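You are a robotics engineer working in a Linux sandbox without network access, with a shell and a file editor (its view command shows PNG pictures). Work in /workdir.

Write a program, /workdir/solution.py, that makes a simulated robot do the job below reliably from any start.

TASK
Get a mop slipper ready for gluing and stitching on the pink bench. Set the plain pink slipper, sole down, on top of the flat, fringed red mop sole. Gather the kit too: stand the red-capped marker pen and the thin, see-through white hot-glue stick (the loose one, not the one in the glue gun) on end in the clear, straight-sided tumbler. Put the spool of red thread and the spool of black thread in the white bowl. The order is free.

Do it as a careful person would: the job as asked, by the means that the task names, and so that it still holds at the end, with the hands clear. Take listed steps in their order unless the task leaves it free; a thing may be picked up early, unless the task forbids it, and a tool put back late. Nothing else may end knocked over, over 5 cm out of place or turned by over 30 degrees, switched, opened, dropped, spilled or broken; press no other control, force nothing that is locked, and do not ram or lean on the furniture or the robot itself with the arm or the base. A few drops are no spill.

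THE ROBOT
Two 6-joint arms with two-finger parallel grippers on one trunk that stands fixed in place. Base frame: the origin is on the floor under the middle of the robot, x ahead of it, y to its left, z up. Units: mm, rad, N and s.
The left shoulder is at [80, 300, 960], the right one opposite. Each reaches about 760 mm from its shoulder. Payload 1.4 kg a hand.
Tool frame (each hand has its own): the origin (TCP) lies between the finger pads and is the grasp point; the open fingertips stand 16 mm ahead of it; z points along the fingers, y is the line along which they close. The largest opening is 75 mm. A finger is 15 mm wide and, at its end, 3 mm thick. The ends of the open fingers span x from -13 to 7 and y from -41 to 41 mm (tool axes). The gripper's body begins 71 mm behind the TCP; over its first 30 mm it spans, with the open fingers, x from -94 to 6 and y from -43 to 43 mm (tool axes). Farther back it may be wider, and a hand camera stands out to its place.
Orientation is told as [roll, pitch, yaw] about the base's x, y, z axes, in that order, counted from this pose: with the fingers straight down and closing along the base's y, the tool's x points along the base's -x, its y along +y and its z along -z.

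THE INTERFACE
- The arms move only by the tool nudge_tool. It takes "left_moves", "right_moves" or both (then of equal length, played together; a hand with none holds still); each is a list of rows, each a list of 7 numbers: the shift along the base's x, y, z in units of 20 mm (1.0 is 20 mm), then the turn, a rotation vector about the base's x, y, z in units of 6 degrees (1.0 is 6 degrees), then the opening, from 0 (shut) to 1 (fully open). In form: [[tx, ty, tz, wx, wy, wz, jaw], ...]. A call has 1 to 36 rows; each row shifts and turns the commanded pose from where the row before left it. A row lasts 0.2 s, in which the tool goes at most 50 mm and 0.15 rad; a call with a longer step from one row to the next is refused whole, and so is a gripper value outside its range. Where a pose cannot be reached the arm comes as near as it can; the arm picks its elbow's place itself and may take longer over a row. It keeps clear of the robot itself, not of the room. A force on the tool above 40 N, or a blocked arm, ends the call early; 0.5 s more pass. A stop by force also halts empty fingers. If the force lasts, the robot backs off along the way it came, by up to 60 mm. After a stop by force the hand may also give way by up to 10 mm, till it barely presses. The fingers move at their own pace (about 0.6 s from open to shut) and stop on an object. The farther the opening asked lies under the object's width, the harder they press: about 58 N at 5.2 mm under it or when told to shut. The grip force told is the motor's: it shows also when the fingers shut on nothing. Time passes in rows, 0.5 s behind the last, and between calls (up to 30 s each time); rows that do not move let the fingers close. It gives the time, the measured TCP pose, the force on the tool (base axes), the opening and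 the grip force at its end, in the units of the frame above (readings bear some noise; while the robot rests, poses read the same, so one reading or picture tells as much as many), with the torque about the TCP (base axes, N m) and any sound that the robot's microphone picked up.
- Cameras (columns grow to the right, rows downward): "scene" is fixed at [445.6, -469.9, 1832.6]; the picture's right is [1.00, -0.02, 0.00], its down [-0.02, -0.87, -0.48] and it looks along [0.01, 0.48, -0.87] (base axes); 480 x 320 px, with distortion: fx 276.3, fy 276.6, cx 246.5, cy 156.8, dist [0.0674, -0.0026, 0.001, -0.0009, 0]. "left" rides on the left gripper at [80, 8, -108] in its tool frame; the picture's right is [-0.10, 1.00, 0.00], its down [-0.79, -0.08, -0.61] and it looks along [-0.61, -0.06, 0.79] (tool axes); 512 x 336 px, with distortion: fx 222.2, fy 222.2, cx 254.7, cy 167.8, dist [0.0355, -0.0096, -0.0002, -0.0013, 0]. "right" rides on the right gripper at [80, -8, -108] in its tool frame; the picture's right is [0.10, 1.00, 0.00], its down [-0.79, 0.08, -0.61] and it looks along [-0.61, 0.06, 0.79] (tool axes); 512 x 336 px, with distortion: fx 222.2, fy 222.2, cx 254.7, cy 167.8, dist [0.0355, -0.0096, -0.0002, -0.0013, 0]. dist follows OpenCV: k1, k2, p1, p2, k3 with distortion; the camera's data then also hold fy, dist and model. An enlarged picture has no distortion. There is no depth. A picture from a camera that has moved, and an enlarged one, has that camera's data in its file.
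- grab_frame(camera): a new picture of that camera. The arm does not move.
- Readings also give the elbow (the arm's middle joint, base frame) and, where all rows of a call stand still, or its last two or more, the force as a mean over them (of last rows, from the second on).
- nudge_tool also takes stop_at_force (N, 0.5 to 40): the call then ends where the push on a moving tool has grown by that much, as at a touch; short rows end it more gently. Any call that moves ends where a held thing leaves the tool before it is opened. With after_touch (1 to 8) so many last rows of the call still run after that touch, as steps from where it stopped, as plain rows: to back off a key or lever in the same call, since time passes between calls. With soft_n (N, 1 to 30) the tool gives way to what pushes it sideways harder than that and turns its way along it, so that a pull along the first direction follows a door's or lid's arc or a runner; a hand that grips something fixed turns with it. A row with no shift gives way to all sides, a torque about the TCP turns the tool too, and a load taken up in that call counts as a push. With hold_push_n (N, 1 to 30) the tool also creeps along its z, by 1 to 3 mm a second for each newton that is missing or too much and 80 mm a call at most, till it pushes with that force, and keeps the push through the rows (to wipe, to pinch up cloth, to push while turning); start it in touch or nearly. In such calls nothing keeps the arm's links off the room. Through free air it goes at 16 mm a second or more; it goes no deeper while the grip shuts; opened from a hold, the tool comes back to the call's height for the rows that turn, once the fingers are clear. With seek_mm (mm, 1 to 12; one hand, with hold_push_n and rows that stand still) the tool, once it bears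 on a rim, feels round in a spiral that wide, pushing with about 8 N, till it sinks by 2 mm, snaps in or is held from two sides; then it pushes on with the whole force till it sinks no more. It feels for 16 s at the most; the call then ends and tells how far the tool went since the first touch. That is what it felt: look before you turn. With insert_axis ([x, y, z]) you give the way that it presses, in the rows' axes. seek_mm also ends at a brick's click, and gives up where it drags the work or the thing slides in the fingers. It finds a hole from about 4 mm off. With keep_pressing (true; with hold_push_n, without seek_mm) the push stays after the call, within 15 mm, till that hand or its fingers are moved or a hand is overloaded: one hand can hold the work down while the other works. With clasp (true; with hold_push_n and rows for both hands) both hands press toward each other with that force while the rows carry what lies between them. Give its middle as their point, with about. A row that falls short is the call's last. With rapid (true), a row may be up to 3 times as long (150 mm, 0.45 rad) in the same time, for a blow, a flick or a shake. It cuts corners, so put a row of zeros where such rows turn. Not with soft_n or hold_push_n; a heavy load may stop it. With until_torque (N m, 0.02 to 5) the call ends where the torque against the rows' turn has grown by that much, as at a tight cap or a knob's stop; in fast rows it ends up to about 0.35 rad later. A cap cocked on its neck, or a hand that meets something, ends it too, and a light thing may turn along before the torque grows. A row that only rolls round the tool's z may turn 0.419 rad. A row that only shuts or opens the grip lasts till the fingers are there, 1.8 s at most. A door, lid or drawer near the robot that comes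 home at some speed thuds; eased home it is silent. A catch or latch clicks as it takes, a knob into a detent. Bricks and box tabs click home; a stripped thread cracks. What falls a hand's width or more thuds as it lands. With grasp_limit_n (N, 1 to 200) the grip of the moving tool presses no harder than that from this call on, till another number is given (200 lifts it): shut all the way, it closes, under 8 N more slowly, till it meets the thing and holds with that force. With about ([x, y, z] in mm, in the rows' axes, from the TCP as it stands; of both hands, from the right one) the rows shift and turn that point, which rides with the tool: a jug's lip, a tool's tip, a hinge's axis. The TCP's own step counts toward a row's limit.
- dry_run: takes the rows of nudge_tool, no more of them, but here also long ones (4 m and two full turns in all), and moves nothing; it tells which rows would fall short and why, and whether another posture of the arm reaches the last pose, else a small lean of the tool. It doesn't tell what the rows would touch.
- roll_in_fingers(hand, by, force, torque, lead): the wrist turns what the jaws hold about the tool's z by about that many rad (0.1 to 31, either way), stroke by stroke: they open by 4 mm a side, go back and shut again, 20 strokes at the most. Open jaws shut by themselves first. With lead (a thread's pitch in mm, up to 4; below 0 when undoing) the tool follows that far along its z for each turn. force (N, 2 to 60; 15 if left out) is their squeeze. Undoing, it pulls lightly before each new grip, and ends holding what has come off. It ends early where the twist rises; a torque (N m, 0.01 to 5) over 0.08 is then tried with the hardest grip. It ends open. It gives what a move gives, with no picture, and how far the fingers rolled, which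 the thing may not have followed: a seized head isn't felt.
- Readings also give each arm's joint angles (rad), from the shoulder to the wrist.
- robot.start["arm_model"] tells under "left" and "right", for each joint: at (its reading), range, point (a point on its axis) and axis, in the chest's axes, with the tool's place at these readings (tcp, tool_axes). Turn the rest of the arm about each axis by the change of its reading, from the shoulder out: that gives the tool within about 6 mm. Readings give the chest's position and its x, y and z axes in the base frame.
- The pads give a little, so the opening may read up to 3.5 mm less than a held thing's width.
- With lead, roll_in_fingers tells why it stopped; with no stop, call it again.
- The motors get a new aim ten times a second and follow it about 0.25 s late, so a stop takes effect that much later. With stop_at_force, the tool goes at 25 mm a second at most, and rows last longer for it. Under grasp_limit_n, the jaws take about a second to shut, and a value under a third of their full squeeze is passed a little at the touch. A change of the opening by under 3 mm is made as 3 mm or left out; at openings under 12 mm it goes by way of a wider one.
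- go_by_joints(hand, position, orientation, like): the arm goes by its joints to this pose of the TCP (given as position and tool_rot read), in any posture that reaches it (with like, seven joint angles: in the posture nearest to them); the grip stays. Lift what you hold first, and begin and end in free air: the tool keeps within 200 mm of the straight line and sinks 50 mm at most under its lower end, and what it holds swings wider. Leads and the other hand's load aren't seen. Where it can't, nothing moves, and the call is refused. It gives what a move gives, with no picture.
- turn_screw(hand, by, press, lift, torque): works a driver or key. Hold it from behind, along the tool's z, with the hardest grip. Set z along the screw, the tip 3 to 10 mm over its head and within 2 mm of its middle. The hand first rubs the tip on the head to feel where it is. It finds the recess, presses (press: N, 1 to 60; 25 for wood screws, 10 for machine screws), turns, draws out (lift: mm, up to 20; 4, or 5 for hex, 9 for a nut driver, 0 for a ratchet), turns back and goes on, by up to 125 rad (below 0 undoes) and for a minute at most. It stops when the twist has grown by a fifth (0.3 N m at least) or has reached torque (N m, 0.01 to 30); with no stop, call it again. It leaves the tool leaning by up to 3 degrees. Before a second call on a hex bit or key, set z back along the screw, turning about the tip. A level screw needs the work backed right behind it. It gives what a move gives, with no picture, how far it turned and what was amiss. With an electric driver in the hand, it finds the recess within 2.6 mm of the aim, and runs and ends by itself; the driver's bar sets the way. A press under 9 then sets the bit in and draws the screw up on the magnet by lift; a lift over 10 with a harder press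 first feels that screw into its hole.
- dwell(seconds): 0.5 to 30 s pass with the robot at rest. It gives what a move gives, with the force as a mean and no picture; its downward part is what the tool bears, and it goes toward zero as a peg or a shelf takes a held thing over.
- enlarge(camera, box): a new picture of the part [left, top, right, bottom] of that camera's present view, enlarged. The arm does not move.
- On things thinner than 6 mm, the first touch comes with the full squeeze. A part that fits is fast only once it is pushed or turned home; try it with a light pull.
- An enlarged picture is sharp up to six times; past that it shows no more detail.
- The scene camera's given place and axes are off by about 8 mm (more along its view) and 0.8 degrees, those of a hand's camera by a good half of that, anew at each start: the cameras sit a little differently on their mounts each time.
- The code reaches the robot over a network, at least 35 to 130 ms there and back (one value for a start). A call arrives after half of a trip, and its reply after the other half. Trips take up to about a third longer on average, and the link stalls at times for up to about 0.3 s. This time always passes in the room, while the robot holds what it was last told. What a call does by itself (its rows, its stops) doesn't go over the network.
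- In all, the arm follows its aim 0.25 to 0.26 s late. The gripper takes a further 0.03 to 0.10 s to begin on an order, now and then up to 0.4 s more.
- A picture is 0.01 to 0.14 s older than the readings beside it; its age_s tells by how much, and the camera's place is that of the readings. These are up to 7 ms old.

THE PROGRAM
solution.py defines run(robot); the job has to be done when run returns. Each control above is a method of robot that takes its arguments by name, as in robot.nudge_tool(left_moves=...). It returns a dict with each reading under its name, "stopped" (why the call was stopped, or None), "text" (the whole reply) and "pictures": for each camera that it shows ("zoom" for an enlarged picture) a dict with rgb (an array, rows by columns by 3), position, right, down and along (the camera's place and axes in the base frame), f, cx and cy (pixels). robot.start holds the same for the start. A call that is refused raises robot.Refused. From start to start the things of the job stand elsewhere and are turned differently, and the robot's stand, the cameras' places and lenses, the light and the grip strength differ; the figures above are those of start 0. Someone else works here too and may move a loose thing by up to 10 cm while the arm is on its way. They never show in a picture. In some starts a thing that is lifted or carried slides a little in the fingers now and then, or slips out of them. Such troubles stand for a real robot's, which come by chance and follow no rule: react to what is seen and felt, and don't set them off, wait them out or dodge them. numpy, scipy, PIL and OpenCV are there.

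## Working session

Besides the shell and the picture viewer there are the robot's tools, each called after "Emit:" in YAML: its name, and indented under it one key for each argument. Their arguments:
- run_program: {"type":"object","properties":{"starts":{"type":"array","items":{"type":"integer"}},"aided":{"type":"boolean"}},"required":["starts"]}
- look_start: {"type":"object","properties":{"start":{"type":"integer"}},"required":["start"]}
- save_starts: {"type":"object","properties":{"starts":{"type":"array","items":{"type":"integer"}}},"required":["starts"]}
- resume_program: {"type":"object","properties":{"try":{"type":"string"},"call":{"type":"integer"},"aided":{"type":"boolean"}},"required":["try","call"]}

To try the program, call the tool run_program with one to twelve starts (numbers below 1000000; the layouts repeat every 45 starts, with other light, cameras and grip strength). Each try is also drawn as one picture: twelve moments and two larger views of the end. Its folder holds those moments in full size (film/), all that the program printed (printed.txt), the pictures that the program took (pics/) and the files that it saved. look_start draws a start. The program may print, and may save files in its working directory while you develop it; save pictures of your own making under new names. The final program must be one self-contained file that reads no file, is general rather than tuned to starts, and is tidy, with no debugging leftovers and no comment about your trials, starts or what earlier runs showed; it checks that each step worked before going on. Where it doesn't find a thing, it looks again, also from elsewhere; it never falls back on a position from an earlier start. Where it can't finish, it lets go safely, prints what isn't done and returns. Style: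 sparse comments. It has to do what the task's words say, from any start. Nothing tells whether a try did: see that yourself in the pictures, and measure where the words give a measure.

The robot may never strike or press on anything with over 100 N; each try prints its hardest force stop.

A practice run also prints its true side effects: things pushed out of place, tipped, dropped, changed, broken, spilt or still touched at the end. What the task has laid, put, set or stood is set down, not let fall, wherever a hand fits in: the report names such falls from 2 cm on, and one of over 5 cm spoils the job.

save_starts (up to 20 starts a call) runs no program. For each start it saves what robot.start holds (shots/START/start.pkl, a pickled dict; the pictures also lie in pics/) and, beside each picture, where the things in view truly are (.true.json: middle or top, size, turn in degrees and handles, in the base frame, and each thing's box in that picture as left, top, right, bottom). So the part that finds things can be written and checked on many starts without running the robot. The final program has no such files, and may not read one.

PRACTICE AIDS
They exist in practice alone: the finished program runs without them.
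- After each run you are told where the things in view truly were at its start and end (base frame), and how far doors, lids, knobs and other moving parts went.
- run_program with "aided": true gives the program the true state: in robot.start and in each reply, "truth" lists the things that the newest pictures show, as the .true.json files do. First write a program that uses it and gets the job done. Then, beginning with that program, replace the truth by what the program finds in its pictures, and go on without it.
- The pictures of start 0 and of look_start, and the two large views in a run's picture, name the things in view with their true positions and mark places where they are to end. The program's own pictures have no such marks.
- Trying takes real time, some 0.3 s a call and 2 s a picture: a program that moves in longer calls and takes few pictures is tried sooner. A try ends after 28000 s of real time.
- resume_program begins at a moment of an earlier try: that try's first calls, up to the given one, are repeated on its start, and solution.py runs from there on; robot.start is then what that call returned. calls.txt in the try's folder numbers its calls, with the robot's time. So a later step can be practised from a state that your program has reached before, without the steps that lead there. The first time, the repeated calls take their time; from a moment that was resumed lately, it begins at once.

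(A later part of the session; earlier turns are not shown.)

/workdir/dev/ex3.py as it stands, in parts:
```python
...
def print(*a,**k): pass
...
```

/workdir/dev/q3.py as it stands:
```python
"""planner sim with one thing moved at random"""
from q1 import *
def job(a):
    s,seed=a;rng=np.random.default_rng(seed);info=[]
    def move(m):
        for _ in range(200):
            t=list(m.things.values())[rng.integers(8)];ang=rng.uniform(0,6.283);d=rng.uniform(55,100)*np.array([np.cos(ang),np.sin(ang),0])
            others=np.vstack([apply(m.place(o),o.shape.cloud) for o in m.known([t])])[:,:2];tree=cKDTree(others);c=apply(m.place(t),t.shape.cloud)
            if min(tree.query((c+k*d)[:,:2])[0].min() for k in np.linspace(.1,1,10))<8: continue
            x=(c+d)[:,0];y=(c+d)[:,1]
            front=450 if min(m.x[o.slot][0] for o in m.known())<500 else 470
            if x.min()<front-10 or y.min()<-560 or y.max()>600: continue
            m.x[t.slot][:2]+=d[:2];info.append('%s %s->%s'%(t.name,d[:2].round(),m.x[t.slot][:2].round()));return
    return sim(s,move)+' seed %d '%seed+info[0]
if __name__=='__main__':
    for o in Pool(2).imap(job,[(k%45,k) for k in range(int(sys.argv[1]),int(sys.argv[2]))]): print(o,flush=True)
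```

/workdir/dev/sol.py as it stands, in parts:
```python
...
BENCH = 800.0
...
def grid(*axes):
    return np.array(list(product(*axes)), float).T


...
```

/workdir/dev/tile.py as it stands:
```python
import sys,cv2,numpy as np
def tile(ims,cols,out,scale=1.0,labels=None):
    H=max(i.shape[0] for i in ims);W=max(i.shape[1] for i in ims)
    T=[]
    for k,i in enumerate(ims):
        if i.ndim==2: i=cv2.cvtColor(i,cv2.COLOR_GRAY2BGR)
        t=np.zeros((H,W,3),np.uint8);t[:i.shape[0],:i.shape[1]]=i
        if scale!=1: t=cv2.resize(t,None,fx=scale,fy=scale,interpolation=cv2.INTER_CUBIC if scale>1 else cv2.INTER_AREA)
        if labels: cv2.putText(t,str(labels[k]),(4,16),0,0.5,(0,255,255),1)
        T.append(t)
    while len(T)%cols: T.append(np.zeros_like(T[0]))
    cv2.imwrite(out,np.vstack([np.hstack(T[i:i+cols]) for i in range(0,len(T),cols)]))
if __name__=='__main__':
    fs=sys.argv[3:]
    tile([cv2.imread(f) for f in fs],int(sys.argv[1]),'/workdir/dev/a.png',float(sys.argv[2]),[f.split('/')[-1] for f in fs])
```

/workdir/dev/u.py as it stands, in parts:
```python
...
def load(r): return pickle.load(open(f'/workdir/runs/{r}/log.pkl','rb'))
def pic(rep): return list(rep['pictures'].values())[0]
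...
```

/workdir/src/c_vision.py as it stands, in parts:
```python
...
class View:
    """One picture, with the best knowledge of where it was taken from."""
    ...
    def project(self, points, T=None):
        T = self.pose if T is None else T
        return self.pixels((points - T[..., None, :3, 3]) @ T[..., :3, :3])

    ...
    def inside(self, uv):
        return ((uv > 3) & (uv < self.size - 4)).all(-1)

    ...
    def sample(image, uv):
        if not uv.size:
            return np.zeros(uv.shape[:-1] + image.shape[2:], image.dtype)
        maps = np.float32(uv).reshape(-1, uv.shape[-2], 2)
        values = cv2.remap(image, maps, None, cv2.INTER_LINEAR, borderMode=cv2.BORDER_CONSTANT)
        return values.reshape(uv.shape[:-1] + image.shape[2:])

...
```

Emit:
run_program:
  starts: [0,1,5,6,8,10,11,35,36,37,38,40]
  aided: true

```text
start 0: the program ran to its end; ended at 347 s after 194 calls; force stops 0; side effects: none; picture: runs/020_start0/film.png
truly, at the start (base frame, mm): thread spool middle [632.0, -146.0, 821.0], turned -132.0 degrees; white bowl middle [646.0, 20.0, 831.0], turned -93.0 degrees; thread spool middle [533.0, -158.0, 821.0], turned 48.0 degrees; glue stick middle [495.0, -76.0, 803.0], turned 118.0 degrees; tumbler middle [589.0, -334.0, 855.0], turned -174.0 degrees; marker pen middle [501.0, -317.0, 809.0], turned -83.0 degrees; right-foot plain slipper middle [562.0, 221.0, 834.0], turned -9.0 degrees; mop sole middle [599.0, 494.0, 808.0], turned 83.0 degrees; craft drawer middle [670.0, 300.0, 673.0], slid to 0.0 (shut 0.0, open 340.0); mending drawer middle [670.0, -233.0, 673.0], slid to 0.0 (shut 0.0, open 340.0)
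truly, at the end (base frame, mm): thread spool middle [666.0, 33.0, 828.0], turned -118.0 degrees; white bowl middle [646.0, 20.0, 831.0], turned -93.0 degrees; thread spool middle [643.0, 3.0, 821.0], turned 98.0 degrees; glue stick middle [605.0, -335.0, 857.0], turned -153.0 degrees; tumbler middle [589.0, -334.0, 855.0], turned -174.0 degrees; marker pen middle [582.0, -324.0, 877.0], turned 11.0 degrees; right-foot plain slipper middle [595.0, 494.0, 850.0], turned 83.0 degrees; mop sole middle [599.0, 494.0, 808.0], turned 83.0 degrees
truly, parts that move: craft drawer slides from 0 (shut) to 340 (open) mm: 0 at the start, 0 to 0 on the way, 0 at the end; mending drawer slides from 0 (shut) to 340 (open) mm: 0 at the start, 0 to 0 on the way, 0 at the end; glue gun trigger slides from 0 (shut) to 14 (open) mm: -0 at the start, -0 to -0 on the way, -0 at the end; loaded glue stick slides from 0 (shut) to 80 (open) mm: 0 at the start, 0 to 0 on the way, 0 at the end; glue gun switch slides from 0 (shut) to 12 (open) mm: 0 at the start, 0 to 0 on the way, 0 at the end

start 1: the program ran to its end; ended at 463 s after 201 calls; force stops 0; side effects: none; picture: runs/020_start1/film.png
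truly, at the start (base frame, mm): thread spool middle [730.0, -237.0, 821.0], turned -134.0 degrees; white bowl middle [583.0, -58.0, 831.0], turned -86.0 degrees; thread spool middle [619.0, -237.0, 821.0], turned -105.0 degrees; glue stick middle [523.0, -211.0, 803.0], turned 150.0 degrees; tumbler middle [624.0, -368.0, 855.0], turned -164.0 degrees; marker pen middle [508.0, -399.0, 809.0], turned 127.0 degrees; right-foot plain slipper middle [600.0, 111.0, 834.0], turned 0.0 degrees; mop sole middle [681.0, 343.0, 808.0], turned -162.0 degrees; mending drawer middle [670.0, -333.0, 673.0], slid to 0.0 (shut 0.0, open 340.0); craft drawer middle [670.0, 200.0, 673.0], slid to 0.0 (shut 0.0, open 340.0)
truly, at the end (base frame, mm): thread spool middle [601.0, -53.0, 828.0], turned -134.0 degrees; white bowl middle [583.0, -58.0, 831.0], turned -87.0 degrees; thread spool middle [568.0, -53.0, 828.0], turned -127.0 degrees; glue stick middle [632.0, -367.0, 851.0], turned -98.0 degrees; tumbler middle [624.0, -368.0, 855.0], turned -164.0 degrees; marker pen middle [619.0, -381.0, 876.0], turned -84.0 degrees; right-foot plain slipper middle [683.0, 345.0, 850.0], turned 18.0 degrees; mop sole middle [682.0, 342.0, 808.0], turned -163.0 degrees
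truly, parts that move: mending drawer slides from 0 (shut) to 340 (open) mm: 0 at the start, 0 to 0 on the way, 0 at the end; craft drawer slides from 0 (shut) to 340 (open) mm: 0 at the start, 0 to 0 on the way, 0 at the end; glue gun trigger slides from 0 (shut) to 14 (open) mm: -0 at the start, -0 to -0 on the way, -0 at the end; glue gun switch slides from 0 (shut) to 12 (open) mm: 0 at the start, 0 to 0 on the way, 0 at the end; loaded glue stick slides from 0 (shut) to 80 (open) mm: 0 at the start, 0 to 0 on the way, 0 at the end

start 5: the program ran to its end; ended at 442 s after 176 calls; force stops 0; side effects: none; picture: runs/020_start5/film.png
truly, at the start (base frame, mm): thread spool middle [754.0, -139.0, 821.0], turned 37.0 degrees; white bowl middle [597.0, -22.0, 831.0], turned 89.0 degrees; thread spool middle [635.0, -253.0, 821.0], turned 178.0 degrees; glue stick middle [490.0, -116.0, 803.0], turned 1.0 degrees; tumbler middle [732.0, -218.0, 855.0], turned -83.0 degrees; marker pen middle [502.0, -349.0, 809.0], turned 5.0 degrees; right-foot plain slipper middle [557.0, 144.0, 834.0], turned -1.0 degrees; mop sole middle [752.0, 342.0, 808.0], turned -170.0 degrees; mending drawer middle [670.0, -283.0, 673.0], slid to 0.0 (shut 0.0, open 340.0); craft drawer middle [670.0, 250.0, 673.0], slid to 0.0 (shut 0.0, open 340.0)
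truly, at the end (base frame, mm): thread spool middle [575.0, -25.0, 828.0], turned 54.0 degrees; white bowl middle [597.0, -22.0, 831.0], turned 89.0 degrees; thread spool middle [616.0, -11.0, 828.0], turned -159.0 degrees; glue stick middle [738.0, -220.0, 851.0], turned 58.0 degrees; tumbler middle [732.0, -218.0, 855.0], turned -83.0 degrees; marker pen middle [725.0, -219.0, 876.0], turned 5.0 degrees; right-foot plain slipper middle [749.0, 344.0, 850.0], turned 10.0 degrees; mop sole middle [753.0, 341.0, 808.0], turned -170.0 degrees
truly, parts that move: mending drawer slides from 0 (shut) to 340 (open) mm: 0 at the start, 0 to 0 on the way, 0 at the end; craft drawer slides from 0 (shut) to 340 (open) mm: 0 at the start, 0 to 0 on the way, 0 at the end; glue gun trigger slides from 0 (shut) to 14 (open) mm: -0 at the start, -0 to -0 on the way, -0 at the end; loaded glue stick slides from 0 (shut) to 80 (open) mm: 0 at the start, 0 to 0 on the way, 0 at the end

start 6: the program ran to its end; ended at 451 s after 262 calls; force stops 0; side effects: none; picture: runs/020_start6/film.png
truly, at the start (base frame, mm): thread spool middle [630.0, -121.0, 821.0], turned -5.0 degrees; white bowl middle [541.0, 14.0, 831.0], turned 4.0 degrees; thread spool middle [568.0, -236.0, 821.0], turned -34.0 degrees; glue stick middle [521.0, -183.0, 803.0], turned 14.0 degrees; tumbler middle [673.0, -217.0, 855.0], turned -143.0 degrees; marker pen middle [611.0, -368.0, 809.0], turned -76.0 degrees; right-foot plain slipper middle [600.0, 161.0, 834.0], turned 0.0 degrees; mop sole middle [713.0, 373.0, 808.0], turned 0.0 degrees; mending drawer middle [670.0, -283.0, 673.0], slid to 0.0 (shut 0.0, open 340.0); craft drawer middle [670.0, 250.0, 673.0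], slid to 0.0 (shut 0.0, open 340.0)
truly, at the end (base frame, mm): thread spool middle [529.0, 1.0, 828.0], turned 10.0 degrees; white bowl middle [541.0, 14.0, 831.0], turned 4.0 degrees; thread spool middle [560.0, 23.0, 828.0], turned -9.0 degrees; glue stick middle [667.0, -219.0, 851.0], turned 125.0 degrees; tumbler middle [673.0, -217.0, 855.0], turned -143.0 degrees; marker pen middle [683.0, -212.0, 877.0], turned -33.0 degrees; right-foot plain slipper middle [708.0, 371.0, 850.0], turned -1.0 degrees; mop sole middle [713.0, 372.0, 808.0], turned 0.0 degrees
truly, parts that move: mending drawer slides from 0 (shut) to 340 (open) mm: 0 at the start, 0 to 0 on the way, 0 at the end; craft drawer slides from 0 (shut) to 340 (open) mm: 0 at the start, 0 to 0 on the way, 0 at the end; glue gun trigger slides from 0 (shut) to 14 (open) mm: -0 at the start, -0 to -0 on the way, -0 at the end; glue gun switch slides from 0 (shut) to 12 (open) mm: 0 at the start, 0 to 0 on the way, 0 at the end; loaded glue stick slides from 0 (shut) to 80 (open) mm: 0 at the start, 0 to 0 on the way, 0 at the end

start 8: the program ran to its end; ended at 404 s after 188 calls; force stops 0; side effects: none; picture: runs/020_start8/film.png
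truly, at the start (base frame, mm): thread spool middle [739.0, -226.0, 821.0], turned 150.0 degrees; white bowl middle [540.0, -20.0, 831.0], turned 0.0 degrees; thread spool middle [645.0, -236.0, 821.0], turned 137.0 degrees; glue stick middle [490.0, -160.0, 803.0], turned 90.0 degrees; tumbler middle [680.0, -367.0, 855.0], turned -96.0 degrees; marker pen middle [523.0, -299.0, 809.0], turned 87.0 degrees; right-foot plain slipper middle [565.0, 143.0, 834.0], turned 173.0 degrees; mop sole middle [623.0, 372.0, 808.0], turned 153.0 degrees; mending drawer middle [670.0, -283.0, 673.0], slid to 0.0 (shut 0.0, open 340.0); craft drawer middle [670.0, 250.0, 673.0], slid to 0.0 (shut 0.0, open 340.0)
truly, at the end (base frame, mm): thread spool middle [553.0, -13.0, 828.0], turned 177.0 degrees; white bowl middle [540.0, -20.0, 831.0], turned 0.0 degrees; thread spool middle [525.0, -29.0, 828.0], turned 162.0 degrees; tumbler middle [680.0, -367.0, 855.0], turned -96.0 degrees; marker pen middle [673.0, -362.0, 876.0], turned -3.0 degrees; right-foot plain slipper middle [621.0, 371.0, 850.0], turned 154.0 degrees; mop sole middle [623.0, 372.0, 808.0], turned 153.0 degrees
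truly, parts that move: mending drawer slides from 0 (shut) to 340 (open) mm: 0 at the start, 0 to 0 on the way, 0 at the end; craft drawer slides from 0 (shut) to 340 (open) mm: 0 at the start, 0 to 0 on the way, 0 at the end; glue gun trigger slides from 0 (shut) to 14 (open) mm: -0 at the start, -0 to -0 on the way, -0 at the end; glue gun switch slides from 0 (shut) to 12 (open) mm: 0 at the start, 0 to 0 on the way, 0 at the end; loaded glue stick slides from 0 (shut) to 80 (open) mm: 0 at the start, 0 to 0 on the way, 0 at the end

start 10: the program ran to its end; ended at 353 s after 185 calls; force stops 0; side effects: none; picture: runs/020_start10/film.png
truly, at the start (base frame, mm): thread spool middle [690.0, -223.0, 821.0], turned 80.0 degrees; white bowl middle [573.0, -51.0, 831.0], turned 6.0 degrees; thread spool middle [717.0, -123.0, 821.0], turned 129.0 degrees; glue stick middle [564.0, -224.0, 803.0], turned -160.0 degrees; tumbler middle [602.0, -347.0, 855.0], turned -55.0 degrees; marker pen middle [587.0, -479.0, 809.0], turned 56.0 degrees; right-foot plain slipper middle [650.0, 111.0, 834.0], turned 0.0 degrees; mop sole middle [652.0, 367.0, 808.0], turned -11.0 degrees; mending drawer middle [720.0, -333.0, 673.0], slid to 0.0 (shut 0.0, open 340.0); craft drawer middle [720.0, 200.0, 673.0], slid to 0.0 (shut 0.0, open 340.0)
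truly, at the end (base frame, mm): thread spool middle [589.0, -44.0, 828.0], turned 100.0 degrees; white bowl middle [573.0, -51.0, 831.0], turned 6.0 degrees; thread spool middle [558.0, -59.0, 828.0], turned 139.0 degrees; tumbler middle [602.0, -347.0, 855.0], turned -55.0 degrees; marker pen middle [609.0, -341.0, 877.0], turned -39.0 degrees; right-foot plain slipper middle [644.0, 368.0, 850.0], turned -12.0 degrees; mop sole middle [652.0, 367.0, 808.0], turned -11.0 degrees
truly, parts that move: mending drawer slides from 0 (shut) to 340 (open) mm: 0 at the start, 0 to 0 on the way, 0 at the end; craft drawer slides from 0 (shut) to 340 (open) mm: 0 at the start, 0 to 0 on the way, 0 at the end; glue gun trigger slides from 0 (shut) to 14 (open) mm: -0 at the start, -0 to -0 on the way, -0 at the end; glue gun switch slides from 0 (shut) to 12 (open) mm: 0 at the start, 0 to 0 on the way, 0 at the end; loaded glue stick slides from 0 (shut) to 80 (open) mm: 0 at the start, 0 to 0 on the way, 0 at the end

start 11: the program ran to its end; ended at 649 s after 288 calls; force stops 0; side effects: none; picture: runs/020_start11/film.png
truly, at the start (base frame, mm): thread spool middle [561.0, -92.0, 821.0], turned 169.0 degrees; white bowl middle [682.0, -22.0, 831.0], turned -105.0 degrees; thread spool middle [581.0, -158.0, 821.0], turned 134.0 degrees; glue stick middle [560.0, -252.0, 803.0], turned -61.0 degrees; tumbler middle [777.0, -187.0, 855.0], turned -178.0 degrees; marker pen middle [585.0, -393.0, 809.0], turned -38.0 degrees; right-foot plain slipper middle [650.0, 161.0, 834.0], turned 0.0 degrees; mop sole middle [698.0, 322.0, 808.0], turned 0.0 degrees; mending drawer middle [720.0, -283.0, 673.0], slid to 0.0 (shut 0.0, open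 340.0); craft drawer middle [720.0, 250.0, 673.0], slid to 0.0 (shut 0.0, open 340.0)
truly, at the end (base frame, mm): thread spool middle [703.0, -13.0, 828.0], turned 180.0 degrees; white bowl middle [682.0, -22.0, 831.0], turned -105.0 degrees; thread spool middle [678.0, -24.0, 828.0], turned 146.0 degrees; glue stick middle [775.0, -205.0, 858.0], turned 70.0 degrees; tumbler middle [777.0, -187.0, 855.0], turned -178.0 degrees; marker pen middle [789.0, -199.0, 876.0], turned -67.0 degrees; right-foot plain slipper middle [695.0, 319.0, 850.0], turned 0.0 degrees; mop sole middle [698.0, 322.0, 808.0], turned 0.0 degrees
truly, parts that move: mending drawer slides from 0 (shut) to 340 (open) mm: 0 at the start, 0 to 0 on the way, 0 at the end; craft drawer slides from 0 (shut) to 340 (open) mm: 0 at the start, 0 to 0 on the way, 0 at the end; glue gun trigger slides from 0 (shut) to 14 (open) mm: -0 at the start, -0 to -0 on the way, -0 at the end; loaded glue stick slides from 0 (shut) to 80 (open) mm: 0 at the start, 0 to 0 on the way, 0 at the end; glue gun switch slides from 0 (shut) to 12 (open) mm: 0 at the start, 0 to 0 on the way, 0 at the end
Not done: the glue stick is not in its place (tumbler).
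Not done: the marker is not in its place (tumbler).

start 35: the program ran to its end; ended at 399 s after 191 calls; force stops 0; side effects: none; picture: runs/020_start35/film.png
truly, at the start (base frame, mm): thread spool middle [720.0, -239.0, 821.0], turned 68.0 degrees; white bowl middle [515.0, -29.0, 831.0], turned 100.0 degrees; thread spool middle [655.0, -169.0, 821.0], turned 45.0 degrees; glue stick middle [521.0, -188.0, 803.0], turned -3.0 degrees; tumbler middle [676.0, -335.0, 855.0], turned 103.0 degrees; marker pen middle [535.0, -320.0, 809.0], turned -50.0 degrees; right-foot plain slipper middle [649.0, 158.0, 834.0], turned -12.0 degrees; mop sole middle [586.0, 464.0, 808.0], turned 108.0 degrees; mending drawer middle [670.0, -283.0, 673.0], slid to 0.0 (shut 0.0, open 340.0); craft drawer middle [670.0, 250.0, 673.0], slid to 0.0 (shut 0.0, open 340.0)
truly, at the end (base frame, mm): thread spool middle [530.0, -21.0, 828.0], turned 124.0 degrees; white bowl middle [515.0, -29.0, 831.0], turned 100.0 degrees; thread spool middle [510.0, -45.0, 828.0], turned 113.0 degrees; tumbler middle [676.0, -335.0, 855.0], turned 103.0 degrees; marker pen middle [669.0, -329.0, 876.0], turned 0.0 degrees; right-foot plain slipper middle [581.0, 465.0, 850.0], turned 105.0 degrees; mop sole middle [586.0, 464.0, 808.0], turned 108.0 degrees
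truly, parts that move: mending drawer slides from 0 (shut) to 340 (open) mm: 0 at the start, 0 to 0 on the way, 0 at the end; craft drawer slides from 0 (shut) to 340 (open) mm: 0 at the start, 0 to 0 on the way, 0 at the end; glue gun trigger slides from 0 (shut) to 14 (open) mm: -0 at the start, -0 to -0 on the way, -0 at the end; loaded glue stick slides from 0 (shut) to 80 (open) mm: 0 at the start, 0 to 0 on the way, 0 at the end; glue gun switch slides from 0 (shut) to 12 (open) mm: 0 at the start, 0 to 0 on the way, 0 at the end

start 36: the program ran to its end; ended at 399 s after 184 calls; force stops 0; side effects: none; picture: runs/020_start36/film.png
truly, at the start (base frame, mm): thread spool middle [701.0, -95.0, 821.0], turned 62.0 degrees; white bowl middle [569.0, -16.0, 831.0], turned 3.0 degrees; thread spool middle [651.0, -131.0, 821.0], turned -88.0 degrees; glue stick middle [506.0, -165.0, 803.0], turned -63.0 degrees; tumbler middle [574.0, -305.0, 855.0], turned -56.0 degrees; marker pen middle [500.0, -300.0, 809.0], turned 90.0 degrees; right-foot plain slipper middle [619.0, 141.0, 834.0], turned -177.0 degrees; mop sole middle [746.0, 413.0, 808.0], turned -174.0 degrees; mending drawer middle [670.0, -283.0, 673.0], slid to 0.0 (shut 0.0, open 340.0); craft drawer middle [670.0, 250.0, 673.0], slid to 0.0 (shut 0.0, open 340.0)
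truly, at the end (base frame, mm): thread spool middle [588.0, -12.0, 828.0], turned 53.0 degrees; white bowl middle [569.0, -16.0, 831.0], turned 3.0 degrees; thread spool middle [560.0, -24.0, 828.0], turned -115.0 degrees; glue stick middle [585.0, -296.0, 856.0], turned -109.0 degrees; tumbler middle [574.0, -305.0, 855.0], turned -56.0 degrees; marker pen middle [568.0, -306.0, 876.0], turned 2.0 degrees; right-foot plain slipper middle [745.0, 407.0, 850.0], turned -174.0 degrees; mop sole middle [741.0, 413.0, 808.0], turned -174.0 degrees
truly, parts that move: mending drawer slides from 0 (shut) to 340 (open) mm: 0 at the start, 0 to 0 on the way, 0 at the end; craft drawer slides from 0 (shut) to 340 (open) mm: 0 at the start, 0 to 0 on the way, 0 at the end; glue gun trigger slides from 0 (shut) to 14 (open) mm: -0 at the start, -0 to -0 on the way, -0 at the end

start 37: the program ran to its end; ended at 519 s after 231 calls; force stops 0; side effects: none; picture: runs/020_start37/film.png
truly, at the start (base frame, mm): thread spool middle [734.0, -131.0, 821.0], turned 59.0 degrees; white bowl middle [610.0, 0.0, 831.0], turned 95.0 degrees; thread spool middle [595.0, -183.0, 821.0], turned -94.0 degrees; glue stick middle [509.0, -162.0, 803.0], turned 112.0 degrees; tumbler middle [628.0, -374.0, 855.0], turned -82.0 degrees; marker pen middle [506.0, -355.0, 809.0], turned -87.0 degrees; right-foot plain slipper middle [600.0, 161.0, 834.0], turned 0.0 degrees; mop sole middle [646.0, 384.0, 808.0], turned 156.0 degrees; mending drawer middle [670.0, -283.0, 673.0], slid to 0.0 (shut 0.0, open 340.0); craft drawer middle [670.0, 250.0, 673.0], slid to 0.0 (shut 0.0, open 340.0)
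truly, at the end (base frame, mm): thread spool middle [624.0, 6.0, 828.0], turned 93.0 degrees; white bowl middle [610.0, 0.0, 831.0], turned 95.0 degrees; thread spool middle [598.0, -6.0, 828.0], turned -68.0 degrees; glue stick middle [642.0, -378.0, 857.0], turned -163.0 degrees; tumbler middle [628.0, -374.0, 855.0], turned -82.0 degrees; marker pen middle [622.0, -371.0, 876.0], turned -64.0 degrees; right-foot plain slipper middle [643.0, 382.0, 850.0], turned -24.0 degrees; mop sole middle [646.0, 383.0, 808.0], turned 156.0 degrees
truly, parts that move: mending drawer slides from 0 (shut) to 340 (open) mm: 0 at the start, 0 to 0 on the way, 0 at the end; craft drawer slides from 0 (shut) to 340 (open) mm: 0 at the start, 0 to 0 on the way, 0 at the end; glue gun trigger slides from 0 (shut) to 14 (open) mm: -0 at the start, -0 to -0 on the way, -0 at the end; glue gun switch slides from 0 (shut) to 12 (open) mm: 0 at the start, 0 to 0 on the way, 0 at the end; loaded glue stick slides from 0 (shut) to 80 (open) mm: 0 at the start, 0 to 0 on the way, 0 at the end

start 38: the program ran to its end; ended at 474 s after 228 calls; force stops 0; side effects: none; picture: runs/020_start38/film.png
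truly, at the start (base frame, mm): thread spool middle [692.0, -49.0, 821.0], turned -5.0 degrees; white bowl middle [540.0, 30.0, 831.0], turned 0.0 degrees; thread spool middle [676.0, -143.0, 821.0], turned 89.0 degrees; glue stick middle [518.0, -94.0, 803.0], turned -16.0 degrees; tumbler middle [578.0, -192.0, 855.0], turned 128.0 degrees; marker pen middle [499.0, -307.0, 809.0], turned -6.0 degrees; right-foot plain slipper middle [615.0, 194.0, 834.0], turned 9.0 degrees; mop sole middle [673.0, 461.0, 808.0], turned -6.0 degrees; craft drawer middle [670.0, 300.0, 673.0], slid to 0.0 (shut 0.0, open 340.0); mending drawer middle [670.0, -233.0, 673.0], slid to 0.0 (shut 0.0, open 340.0)
truly, at the end (base frame, mm): thread spool middle [555.0, 41.0, 828.0], turned 8.0 degrees; white bowl middle [540.0, 30.0, 831.0], turned 0.0 degrees; thread spool middle [523.0, 33.0, 828.0], turned 113.0 degrees; glue stick middle [575.0, -181.0, 856.0], turned -81.0 degrees; tumbler middle [578.0, -192.0, 855.0], turned 128.0 degrees; marker pen middle [560.0, -195.0, 877.0], turned -48.0 degrees; right-foot plain slipper middle [666.0, 457.0, 850.0], turned -6.0 degrees; mop sole middle [673.0, 460.0, 808.0], turned -6.0 degrees
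truly, parts that move: craft drawer slides from 0 (shut) to 340 (open) mm: 0 at the start, 0 to 0 on the way, 0 at the end; mending drawer slides from 0 (shut) to 340 (open) mm: 0 at the start, 0 to 0 on the way, 0 at the end; glue gun trigger slides from 0 (shut) to 14 (open) mm: -0 at the start, -0 to -0 on the way, -0 at the end; loaded glue stick slides from 0 (shut) to 80 (open) mm: 0 at the start, 0 to 0 on the way, 0 at the end
Not done: the marker is not in its place (tumbler).

start 40: the program did not end by itself; ended at 74 s after 31 calls; force stops 0; side effects: none; picture: runs/020_start40/film.png
truly, at the start (base frame, mm): thread spool middle [592.0, -209.0, 821.0], turned 118.0 degrees; white bowl middle [508.0, -2.0, 831.0], turned -98.0 degrees; thread spool middle [702.0, -163.0, 821.0], turned 76.0 degrees; glue stick middle [521.0, -297.0, 803.0], turned 10.0 degrees; tumbler middle [678.0, -280.0, 855.0], turned 163.0 degrees; marker pen middle [587.0, -366.0, 809.0], turned 4.0 degrees; right-foot plain slipper middle [582.0, 153.0, 834.0], turned 3.0 degrees; mop sole middle [767.0, 388.0, 808.0], turned 4.0 degrees; mending drawer middle [670.0, -283.0, 673.0], slid to 0.0 (shut 0.0, open 340.0); craft drawer middle [670.0, 250.0, 673.0], slid to 0.0 (shut 0.0, open 340.0)
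truly, at the end (base frame, mm): thread spool middle [592.0, -209.0, 821.0], turned 118.0 degrees; white bowl middle [508.0, -2.0, 831.0], turned -98.0 degrees; thread spool middle [702.0, -163.0, 821.0], turned 76.0 degrees; glue stick middle [521.0, -297.0, 803.0], turned 10.0 degrees; tumbler middle [678.0, -280.0, 855.0], turned 163.0 degrees; marker pen middle [587.0, -366.0, 809.0], turned 4.0 degrees; right-foot plain slipper middle [582.0, 153.0, 834.0], turned 3.0 degrees; mop sole middle [767.0, 388.0, 808.0], turned 4.0 degrees
truly, parts that move: mending drawer slides from 0 (shut) to 340 (open) mm: 0 at the start, 0 to 0 on the way, 0 at the end; craft drawer slides from 0 (shut) to 340 (open) mm: 0 at the start, 0 to 0 on the way, 0 at the end
```

```bash
cd /workdir/dev; python3 s.py 020; tail -12 ../runs/020_start40/notes.txt | cut -c1-200; cat ../runs/020_start40/printed.txt | tail; tail -3 ../runs/020_start40/calls.txt | cut -c1-200; wc -l q3.txt; grep -E "FAIL" q3.txt
```

```text
020_start0     OK  | sl  4/   0/0 sp 24/ 0 sp 17/90 ma 12/90/9 gl 16/81/8 | t344 cpu 82   
020_start1     OK  | sl  3/-179/0 sp 19/ 0 sp 16/ 0 ma 14/74/8 gl  8/79/7 | t455 cpu 148  ['the tumbler is not where it was'] 
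020_start5     OK  | sl  5/-180/0 sp 22/ 0 sp 22/ 0 ma  7/90/9 gl  6/73/7 | t434 cpu 130   
020_start6     OK  | sl  5/  -1/0 sp 18/ 0 sp 21/ 0 ma 11/90/9 gl  6/103/7 | t448 cpu 160  ['the slipper has gone', 'the red spool has gone', 'the red spool has gone', 'the bowl is not where it was'] 
020_start8     OK  | sl  2/   1/0 sp 15/ 0 sp 17/ 0 ma  9/90/9 gl? | t396 cpu 102  ['the marker has moved'] 
020_start10    OK  | sl  8/  -1/0 sp 17/ 0 sp 17/ 0 ma  9/90/9 gl? | t349 cpu 109  ['the tumbler is not where it was'] 
020_start11    OK  | sl  4/   0/0 sp 23/ 0 sp  4/ 0 ma 17/81/7 gl 18/95/8 | t645 cpu 201  ['the glue stick has gone', 'the glue stick has gone'] Not done: the glue stick is not in its place (tumbler).; Not done: the marker is not in it
020_start35    OK  | sl  5/  -3/0 sp 17/ 0 sp 17/ 0 ma  9/90/9 gl 15/74/8 | t391 cpu 91   
020_start36    OK  | sl  7/   0/0 sp 19/ 0 sp 12/ 0 ma  6/90/9 gl 14/87/8 | t388 cpu 117   
020_start37    OK  | sl  3/-180/0 sp 15/ 0 sp 13/ 0 ma  7/90/9 gl 15/75/8 | t515 cpu 153  ['the marker has moved'] 
020_start38    OK  | sl  8/   0/0 sp 19/ 0 sp 17/ 0 ma 18/90/9 gl 11/71/8 | t468 cpu 129   Not done: the marker is not in its place (tumbler).
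/workdir/runs/020_start40 no log
29 69.3 s nudge_tool
30 69.3 s grab_frame
31 73.9 s nudge_tool
83 q3.txt
28 s g | bl 9+1 p54r38>p49r5 m FAIL ['red spool'] 22s seed 73 tumbler [-22.  63.]->[ 632. -159.]tail: cannot open '../runs/020_start40/notes.txt' for reading: No such file or directory
```

```bash
cd /workdir/runs/020_start40; ls -la . pics | head -50; cat printed.txt; cat calls.txt | tail -8; free -m; cat /sys/fs/cgroup/memory.max /sys/fs/cgroup/memory.events 2>/dev/null; dmesg 2>/dev/null | tail -5; ps aux --sort=-rss | head -5 | cut -c1-160
```

```text
.:
total 1444
drwxr-xr-x   4 agent agent    4096 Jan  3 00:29 .
drwxr-xr-x 101 agent agent    4096 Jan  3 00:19 ..
-rw-r--r--   1 agent agent     605 Jan  1  1970 calls.txt
drwxr-xr-x   2 agent agent    4096 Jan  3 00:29 film
-rw-r--r--   1 agent agent 1368637 Jan  1  1970 film.png
drwxr-xr-x   2 agent agent    4096 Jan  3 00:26 pics
-rw-r--r--   1 agent agent       0 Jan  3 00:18 printed.txt
-rw-r--r--   1 agent agent   83536 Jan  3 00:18 solution.py

pics:
total 4964
drwxr-xr-x 2 agent agent   4096 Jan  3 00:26 .
drwxr-xr-x 4 agent agent   4096 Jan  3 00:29 ..
-rw-r--r-- 1 agent agent    275 Jan  1  1970 000_left.json
-rw-r--r-- 1 agent agent 207420 Jan  1  1970 000_left.png
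-rw-r--r-- 1 agent agent    276 Jan  1  1970 000_right.json
-rw-r--r-- 1 agent agent 269438 Jan  1  1970 000_right.png
-rw-r--r-- 1 agent agent    271 Jan  1  1970 000_scene.json
-rw-r--r-- 1 agent agent 258951 Jan  1  1970 000_scene.png
-rw-r--r-- 1 agent agent    271 Jan  1  1970 006_scene.json
-rw-r--r-- 1 agent agent 257541 Jan  1  1970 006_scene.png
-rw-r--r-- 1 agent agent    193 Jan  1  1970 007_zoom.json
-rw-r--r-- 1 agent agent 242811 Jan  1  1970 007_zoom.png
-rw-r--r-- 1 agent agent    193 Jan  1  1970 008_zoom.json
-rw-r--r-- 1 agent agent 248791 Jan  1  1970 008_zoom.png
-rw-r--r-- 1 agent agent    194 Jan  1  1970 009_zoom.json
-rw-r--r-- 1 agent agent 249753 Jan  1  1970 009_zoom.png
-rw-r--r-- 1 agent agent    194 Jan  1  1970 010_zoom.json
-rw-r--r-- 1 agent agent 249597 Jan  1  1970 010_zoom.png
-rw-r--r-- 1 agent agent    192 Jan  1  1970 011_zoom.json
-rw-r--r-- 1 agent agent 242987 Jan  1  1970 011_zoom.png
-rw-r--r-- 1 agent agent    192 Jan  1  1970 012_zoom.json
-rw-r--r-- 1 agent agent 241657 Jan  1  1970 012_zoom.png
-rw-r--r-- 1 agent agent    193 Jan  1  1970 013_zoom.json
-rw-r--r-- 1 agent agent 243734 Jan  1  1970 013_zoom.png
-rw-r--r-- 1 agent agent    192 Jan  1  1970 014_zoom.json
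-rw-r--r-- 1 agent agent 250465 Jan  1  1970 014_zoom.png
-rw-r--r-- 1 agent agent    277 Jan  1  1970 017_left.json
-rw-r--r-- 1 agent agent 219419 Jan  1  1970 017_left.png
-rw-r--r-- 1 agent agent    278 Jan  1  1970 019_left.json
-rw-r--r-- 1 agent agent 214488 Jan  1  1970 019_left.png
-rw-r--r-- 1 agent agent    277 Jan  1  1970 022_left.json
-rw-r--r-- 1 agent agent 223293 Jan  1  1970 022_left.png
-rw-r--r-- 1 agent agent    276 Jan  1  1970 024_left.json
-rw-r--r-- 1 agent agent 220325 Jan  1  1970 024_left.png
-rw-r--r-- 1 agent agent    276 Jan  1  1970 028_right.json
-rw-r--r-- 1 agent agent 282810 Jan  1  1970 028_right.png
-rw-r--r-- 1 agent agent    274 Jan  1  1970 031_right.json
24 60.6 s grab_frame
25 63.2 s nudge_tool
26 63.2 s grab_frame
27 66.7 s nudge_tool
28 66.7 s grab_frame
29 69.3 s nudge_tool
30 69.3 s grab_frame
31 73.9 s nudge_tool
               total        used        free      shared  buff/cache   available
Mem:            3984         577        2901          13         735        3407
Swap:              0           0           0
USER       PID %CPU %MEM    VSZ   RSS TTY      STAT START   TIME COMMAND
root         1  0.2  0.3  66172 13988 ?        S<Ll Jan02   2:23 /process_api --firecracker-init --addr 0.0.0.0:2024 --max-ws-buffer-size 32768 --block-local-co
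```

```bash
cd /workdir/dev; pkill -f q3.py; grep -E "FAIL" q3.txt; grep -c . q3.txt; grep -E "DRAW|ASIDE" q3.txt | cut -c1-230; for r in 1 10; do grep -B6 SETBACK ../runs/020_start$r/notes.txt | sed -e 's/  */ /g' | cut -c1-170; echo; done;  grep -B5 SETBACK ../runs/020_start6/notes.txt | sed -e 's/  */ /g' | cut -c1-170
```

```text
28 s g | bl 9+1 p54r38>p49r5 m FAIL ['red spool'] 22s seed 73 tumbler [-22.  63.]->[ 632. -159.]
 9 s bL g m FAIL ['red spool'] 12s seed 99 red spool [ 81. -14.]->[ 837. -110.]
16 s b g m FAIL ['red spool'] 11s seed 106 red spool [59. 15.]->[ 772. -147.]
112
 4 s b g m | DRAW re right 28 p59r12 [-48.  14.] tip[-7. -2. 40.] | re 10+1 p51r15>p44r0 17s seed 4 marker [ 55. -57.]->[ 700. -377.]
 9 s bL g | DRAW re right 0 p66r-43 [-48. -14.] tip[ 7.  2. 40.] | re 0+9 p51r7>p54r0 m 145s seed 9 marker [-19.  80.]->[ 534. -292.]
10 s b g m | DRAW re right 13 p48r-38 [-6. 50.] tip[ 7.  1. 40.] r 96s seed 10 tumbler [24. 89.]->[ 626. -258.]
11 s g | blL 1+8 p57r6>p60r0 | DRAW re right 0 p23r-85 [-40.  30.] tip[ 6.  3. 40.] | DRAW re right 0 p23r-85 [-23.  44.] tip[ 6.  3. 40.] m | DRAW re right 0 p24r-85 [-27.  42.] tip[ 6.  4. 40.] | DRAW re left 0 p23r-84 [45. 22.]
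12 s b g m | DRAW re right 20 p66r99 [-49.   8.] tip[-7. -2. 40.] | re 9+4 p63r-29>p33r19 199s seed 12 red spool [ 60. -21.]->[788. -27.]
18 s b g m | DRAW re right 35 p72r92 [-30. -40.] tip[-6. -3. 40.] | DRAW re right 1 p66r88 [-47. -18.] tip[ 7.  3. 40.] r 55s seed 18 marker [86. 49.]->[ 613. -226.]
22 s b g | DRAW re right 5 p72r65 [ 29. -41.] tip[ 7.  1. 40.] r m 53s seed 22 tumbler [18. 56.]->[ 603. -243.]
40 s r g | DRAW bl right 1 p78r-64 [-49. -11.] tip[ 7.  2. 40.] b m 26s seed 40 black spool [80. 32.]->[ 782. -131.]
41 s b g | DRAW re right 1 p66r17 [-19. -46.] tip[ 7.  1. 40.] r m 26s seed 41 bowl [-82.  -6.]->[516. -24.]
 4 s b g m | DRAW re right 6 p78r-110 [-20. -46.] tip[ 7.  1. 40.] r 31s seed 49 red spool [ 16. -98.]->[ 783. -219.]
 7 s b g m | DRAW re right 21 p78r-94 [-30. -40.] tip[-6. -3. 40.] | DRAW re right 2 p59r94 [-47. -18.] tip[ 7.  2. 40.] r 23s seed 52 red spool [80.  3.]->[791.   3.]
 9 s bL g | DRAW re right 0 p66r-43 [-48. -14.] tip[ 7.  2. 40.] | re 0+9 p51r7>p54r0 m 30s seed 54 slipper [-58.  -7.]->[675. 224.]
16 s b g | DRAW re right 5 p78r73 [-16. -48.] tip[ 7.  1. 40.] | re 5+3 p59r-19>p33r0 m 19s seed 61 marker [ 12. -84.]->[ 606. -440.]
18 s b g m | DRAW re right 35 p72r92 [-30. -40.] tip[-6. -3. 40.] | DRAW re right 1 p66r88 [-47. -18.] tip[ 7.  3. 40.] r 20s seed 63 marker [64. -3.]->[ 591. -278.]
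36 r b g | DRAW sl left 0 p29r-86 [-48.  13.] tip[44. -0. 68.] m | DRAW sl left 0 p23r-85 [-48.  13.] tip[44. -0. 68.] | DRAW sl left 0 p23r-85 [-35.  35.] tip[44. -0. 68.] | DRAW sl left 0 p23r-84 [10. 49.] tip[44.  0. 68.] | sl 
39 s b g m | DRAW re left 11 p72r-70 [-29.  40.] tip[ 0.  0. 40.] | reL 6+2 p59r21>p54r52 14s seed 84 black spool [ 72. -52.]->[ 614. -240.]
41 s b g m | DRAW re right 17 p36r-34 [-34.  37.] tip[-0. -0. 40.] | re 7+2 p42r90>p38r22 21s seed 86 red spool [-50.  51.]->[ 657. -166.]
 2 s r b g | ASIDE ma 3+1 p45r28>p45r14 m 13s seed 92 marker [63. 32.]->[ 680. -383.]
 3 s r b m | ASIDE gl 14+1 p32r87>p32r1 | gl 0+9 p23r0>p108r-35 12s seed 93 mop sole [62. -0.]->[679. 423.]
 4 s b g m | DRAW re right 28 p59r12 [-48.  14.] tip[-7. -2. 40.] | re 10+1 p51r15>p44r0 17s seed 94 mop sole [ 21. -85.]->[658. 332.]
18 s b g m | DRAW re right 35 p72r92 [-30. -40.] tip[-6. -3. 40.] | DRAW re right 1 p66r88 [-47. -18.] tip[ 7.  3. 40.] r 20s seed 108 mop sole [-41. -45.]->[660. 375.]
19 s b g | DRAW re right 1 p72r-57 [-26.  43.] tip[ 7.  0. 40.] r m 16s seed 109 red spool [ 48. -75.]->[ 774. -287.]
167 fuse [right] -> marke:[-0.02,0.70] 
167 fuse [scene] -> tumbl:[0.08,0.26] 
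167 search [marker,140] -> [0.65,lying,[ 546.9 -491.3 800. ]] 
167 fuse [right] -> marke:[0.70,0.55] 
167 fuse [scene] -> marke:[0.85,0.43] tumbl:[0.09,0.26] 
167 search [tumbler,140] -> [0.00,None,None] 
167 SETBACK in look the tumbler is not where it was

121 go [[ 598.3 -211.9 887.4]] -> err [ 1.9 -0. 0.4] F [8.5, 1.6, 3.9] gap 34.8 n=2 
121 approach [right,glue stick,f,70] -> Move(c7.2 p[ 598.3 -211.9 817.4] pitch20 gap35) 
122 go [[ 598.3 -211.9 827.8]] -> err [-0.5 0.2 -0.8] F [0.7, -0.2, 1.2] gap 34.8 n=2 
124 fuse [right] -> glue :[1.00,0.74] 
124 fuse [scene] -> bowl:[1.00,0.76] tumbl:[0.05,0.19] glue :[0.91,0.50] 
124 search [tumbler,140] -> [0.00,None,None] 
124 SETBACK in look the tumbler is not where it was

 40 taking [left,slipper,False] -> Move(c0.9 p[577.5 158.8 849.4] pitch44 gap75) 
 41 travel [left,[577.5 158.8 919.4]] -> err [-0.3 1.4 1.4] gap 75.0 
 43 fuse [left] -> mop s:[0.92,0.70] bowl:[0.98,0.41] slipp:[-0.04,0.61] 
 43 fuse [scene] -> mop s:[0.76,0.90] bowl:[0.97,0.70] slipp:[0.06,0.79] red s:[1.00,0.45] tumbl:[1.00,0.23] 
 43 search [slipper,140] -> [0.52,S,[648.1 128.8 800. ]] 
 43 SETBACK in look the slipper has gone
--
 93 approach [right,red spool,f,70] -> Move(c3.7 p[ 625.2 -122.4 839.2] pitch36 gap64) 
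 94 go [[ 625.2 -122.4 861.9]] -> err [0.2 0.8 0.2] F [0.7, 0.2, 3.2] gap 64.0 n=2 
 96 fuse [right] -> bowl:[0.16,0.27] red s:[0.24,1.00] black:[0.85,0.32] 
 96 fuse [scene] -> marke:[1.00,0.13] black:[0.95,1.00] tumbl:[0.90,0.84] glue :[1.00,1.00] 
 96 search [red spool,140] -> [0.17,lying,[ 564. -211.9 800. ]] 
 96 SETBACK in look the red spool has gone
--
114 approach [right,red spool,f,70] -> Move(c3.7 p[ 625.6 -122.3 839.2] pitch36 gap64) 
116 go [[ 625.6 -122.3 861.9]] -> err [-1. 0.3 -0.3] F [0.2, -0.3, 0.0] gap 64.0 n=2 
118 fuse [right] -> bowl:[0.31,0.28] red s:[0.24,1.00] black:[0.84,0.36] 
118 fuse [scene] -> marke:[1.00,0.13] black:[0.94,1.00] tumbl:[0.90,0.83] glue :[1.00,1.00] 
118 search [red spool,140] -> [0.28,S,[ 622.5 -121.4 800. ]] 
118 SETBACK in look the red spool has gone
--
192 go [[ 625.6 -121.7 861.9]] -> err [-0.1 0.3 -0.4] F [-6.5, -2.2, -1.2] gap 64.3 n=2 
194 fuse [right] -> bowl:[0.12,0.28] red s:[0.28,1.00] 
194 fuse [scene] -> marke:[1.00,0.13] tumbl:[0.91,0.83] 
194 search [bowl,140] -> [0.00,None,None] 
194 search [red spool,140] -> [0.25,S,[ 624.8 -122. 800. ]] 
194 SETBACK in look the bowl is not where it was
```

```bash
cd /workdir/dev; K=1 C=2 python3 v.py 020_start6 96r 96s 43l 43s; cp a.png b.png; K=1 C=2 python3 v.py 020_start1 167s; cp a.png c.png;  K=1 C=2 python3 v.py 020_start10 124s; python3 -c "
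import cv2,numpy as np
a=cv2.imread('a.png');c=cv2.imread('c.png');b=cv2.imread('b.png')
r=np.hstack([c,a]);r=cv2.copyMakeBorder(r,0,0,0,b.shape[1]-r.shape[1],0);cv2.imwrite('a.png',np.vstack([b,r]))"
```

```text
(no output)
```

View /workdir/dev/a.png

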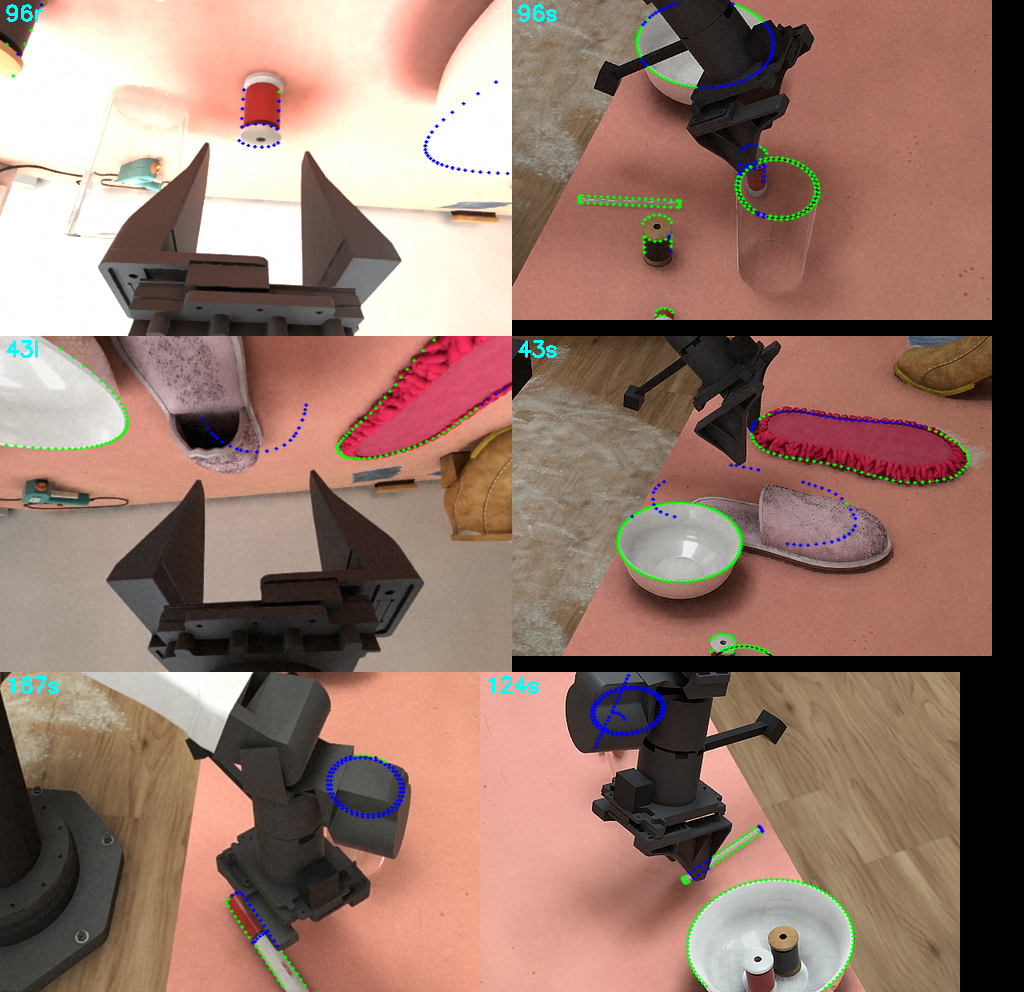

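```bash
cd /workdir/dev; cat u.py | head -40; cat > x1.py <<'EOF'
from u import *
L=load('020_start6');ims=[]
for i,(n,k,r) in enumerate(L):
    if n=='grab_frame' and k['camera']=='right':
        im=cv2.resize(np.ascontiguousarray(pic(r)['rgb'][...,::-1]),None,fx=.4,fy=.4,interpolation=cv2.INTER_AREA);cv2.putText(im,str(i),(3,14),0,.5,(255,0,0),1);ims.append(im)
ims=ims[:20];ims+=[ims[0]*0]*(-len(ims)%5)
cv2.imwrite('a.png',np.vstack([np.hstack(ims[i:i+5]) for i in range(0,len(ims),5)]))
EOF
python3 x1.py
```

```text
import sys,pickle,time,os
sys.path.insert(0,'/workdir/dev')
from sol import *
from tile import tile
np.set_printoptions(precision=2,suppress=True,linewidth=200)
def load(r): return pickle.load(open(f'/workdir/runs/{r}/log.pkl','rb'))
def pic(rep): return list(rep['pictures'].values())[0]
NAMES={'white bowl':'bowl','right-foot plain slipper':'slipper','marker pen':'marker','mop sole':'mop sole','tumbler':'tumbler','glue stick':'glue stick'}
def truths(T):
    o={}
    for t in T:
        n=NAMES.get(t['name'])
        if t['name']=='thread spool': n='spool1' if 'spool0' in o else 'spool0'
        if n: o[n]=np.r_[t['centre'][:2],rad(t['yaw'])]
    return o
def show(view,items,k=2):
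    im=cv2.resize(np.uint8(view.rgb[:,:,::-1]),None,fx=k,fy=k,interpolation=cv2.INTER_CUBIC)
    for shape,T,cover in items:
        pts,uv,n,w,_=view.outline(shape,T,view.robot if cover is None else cover)
        if len(uv)<1: continue
        r=view.response(uv,n,w,1.5*shape.rough*view.scale(T[:3,3]))
        for u,a in zip(uv,r): cv2.circle(im,tuple(np.int32(((u+.5)*k-.5)*8)),9,(0,255,0) if a>.4 else (255,0,0),-1,cv2.LINE_AA,3)
    return im
def benchcol(view):
    G=grid(np.arange(520,850,15),np.arange(-450,500,15),(BENCH,)).T
    uv=view.project(G);uv=uv[view.inside(uv)];uv=uv[view.sample(view.robot,uv)==0]
    return np.float32(np.median(view.sample(view.rgb,uv),0))
def P(p): return pose((p[0],p[1],BENCH),turn(Z,p[2]))
```

View /workdir/dev/a.png

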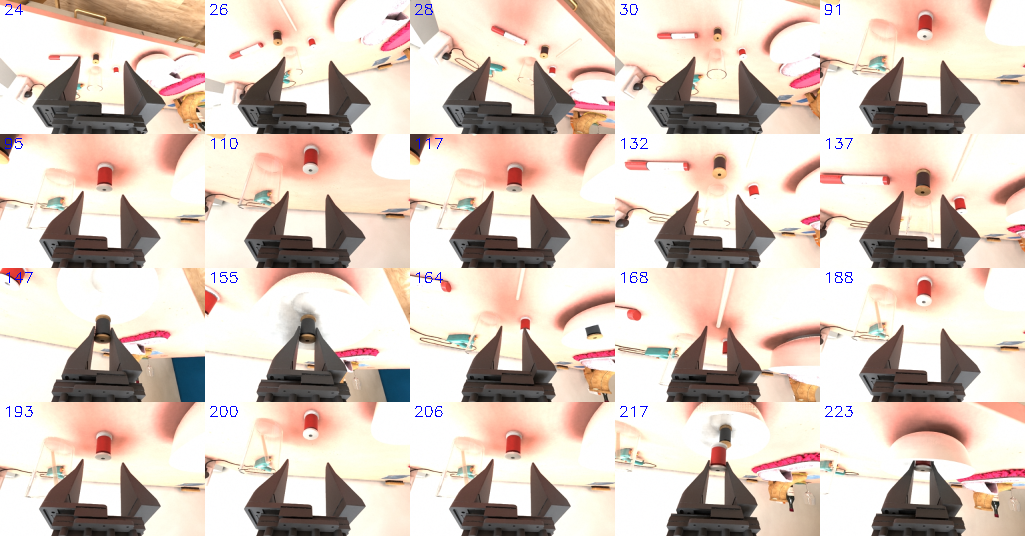

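```bash
cd /workdir/dev; cat > x2.py <<'EOF'
from u import *
import glob
R=[]
for s in sorted(int(p.split('/')[-1]) for p in glob.glob('/workdir/shots/*')):
    d=pickle.load(open(f'/workdir/shots/{s}/start.pkl','rb'))
    for c in('scene','left','right'):
        v=View(d['pictures'][c],c);uv=v.project(grid(np.arange(520,850,15),np.arange(-450,500,15),(BENCH,)).T);uv=uv[v.inside(uv)]
        if c!='scene': uv=uv[uv[:,1]<140] if (uv[:,1]<140).sum()>5 else uv
        R.append((c,s,np.median(v.sample(v.rgb,uv),0)))
for c in('scene','left','right'):
    r=sorted([x for x in R if x[0]==c],key=lambda x:x[2][1])
    print(c,len(r),' '.join('%d:%s'%(s,p.astype(int)) for _,s,p in r[:3]),'...',' '.join('%d:%s'%(s,p.astype(int)) for _,s,p in r[-9:]),'median',r[len(r)//2][2])
EOF
python3 x2.py; du -sh ../shots ../runs; df -h /workdir | tail -1
```

```text
scene 50 31:[155 110  94] 45:[182 125 111] 4:[184 127 110] ... 32:[236 162 142] 44:[235 164 144] 47:[231 164 153] 23:[234 166 144] 12:[237 169 154] 10:[232 169 155] 5:[240 169 154] 26:[241 176 152] 1:[252 184 155] median [220.75 146.72 123.56]
left 50 41:[63 41 49] 35:[69 43 44] 31:[64 45 44] ... 26:[98 77 90] 28:[79 77 74] 13:[92 78 79] 14:[97 79 80] 2:[91 79 76] 39:[114  87  86] 12:[96 87 88] 36:[124  88  86] 20:[117  96 113] median [98.56 66.25 80.49]
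right 50 42:[56 51 53] 13:[70 53 49] 34:[61 53 51] ... 38:[137  91  90] 29:[101  92  83] 14:[148  93  88] 2:[99 97 97] 18:[103  97  97] 3:[167 101  88] 26:[154 105  96] 6:[122 118 118] 28:[137 128 117] median [90.29 78.9  75.75]
107M	../shots
5.0G	../runs
/dev/vda        252G  6.8G   75G   9% /
```

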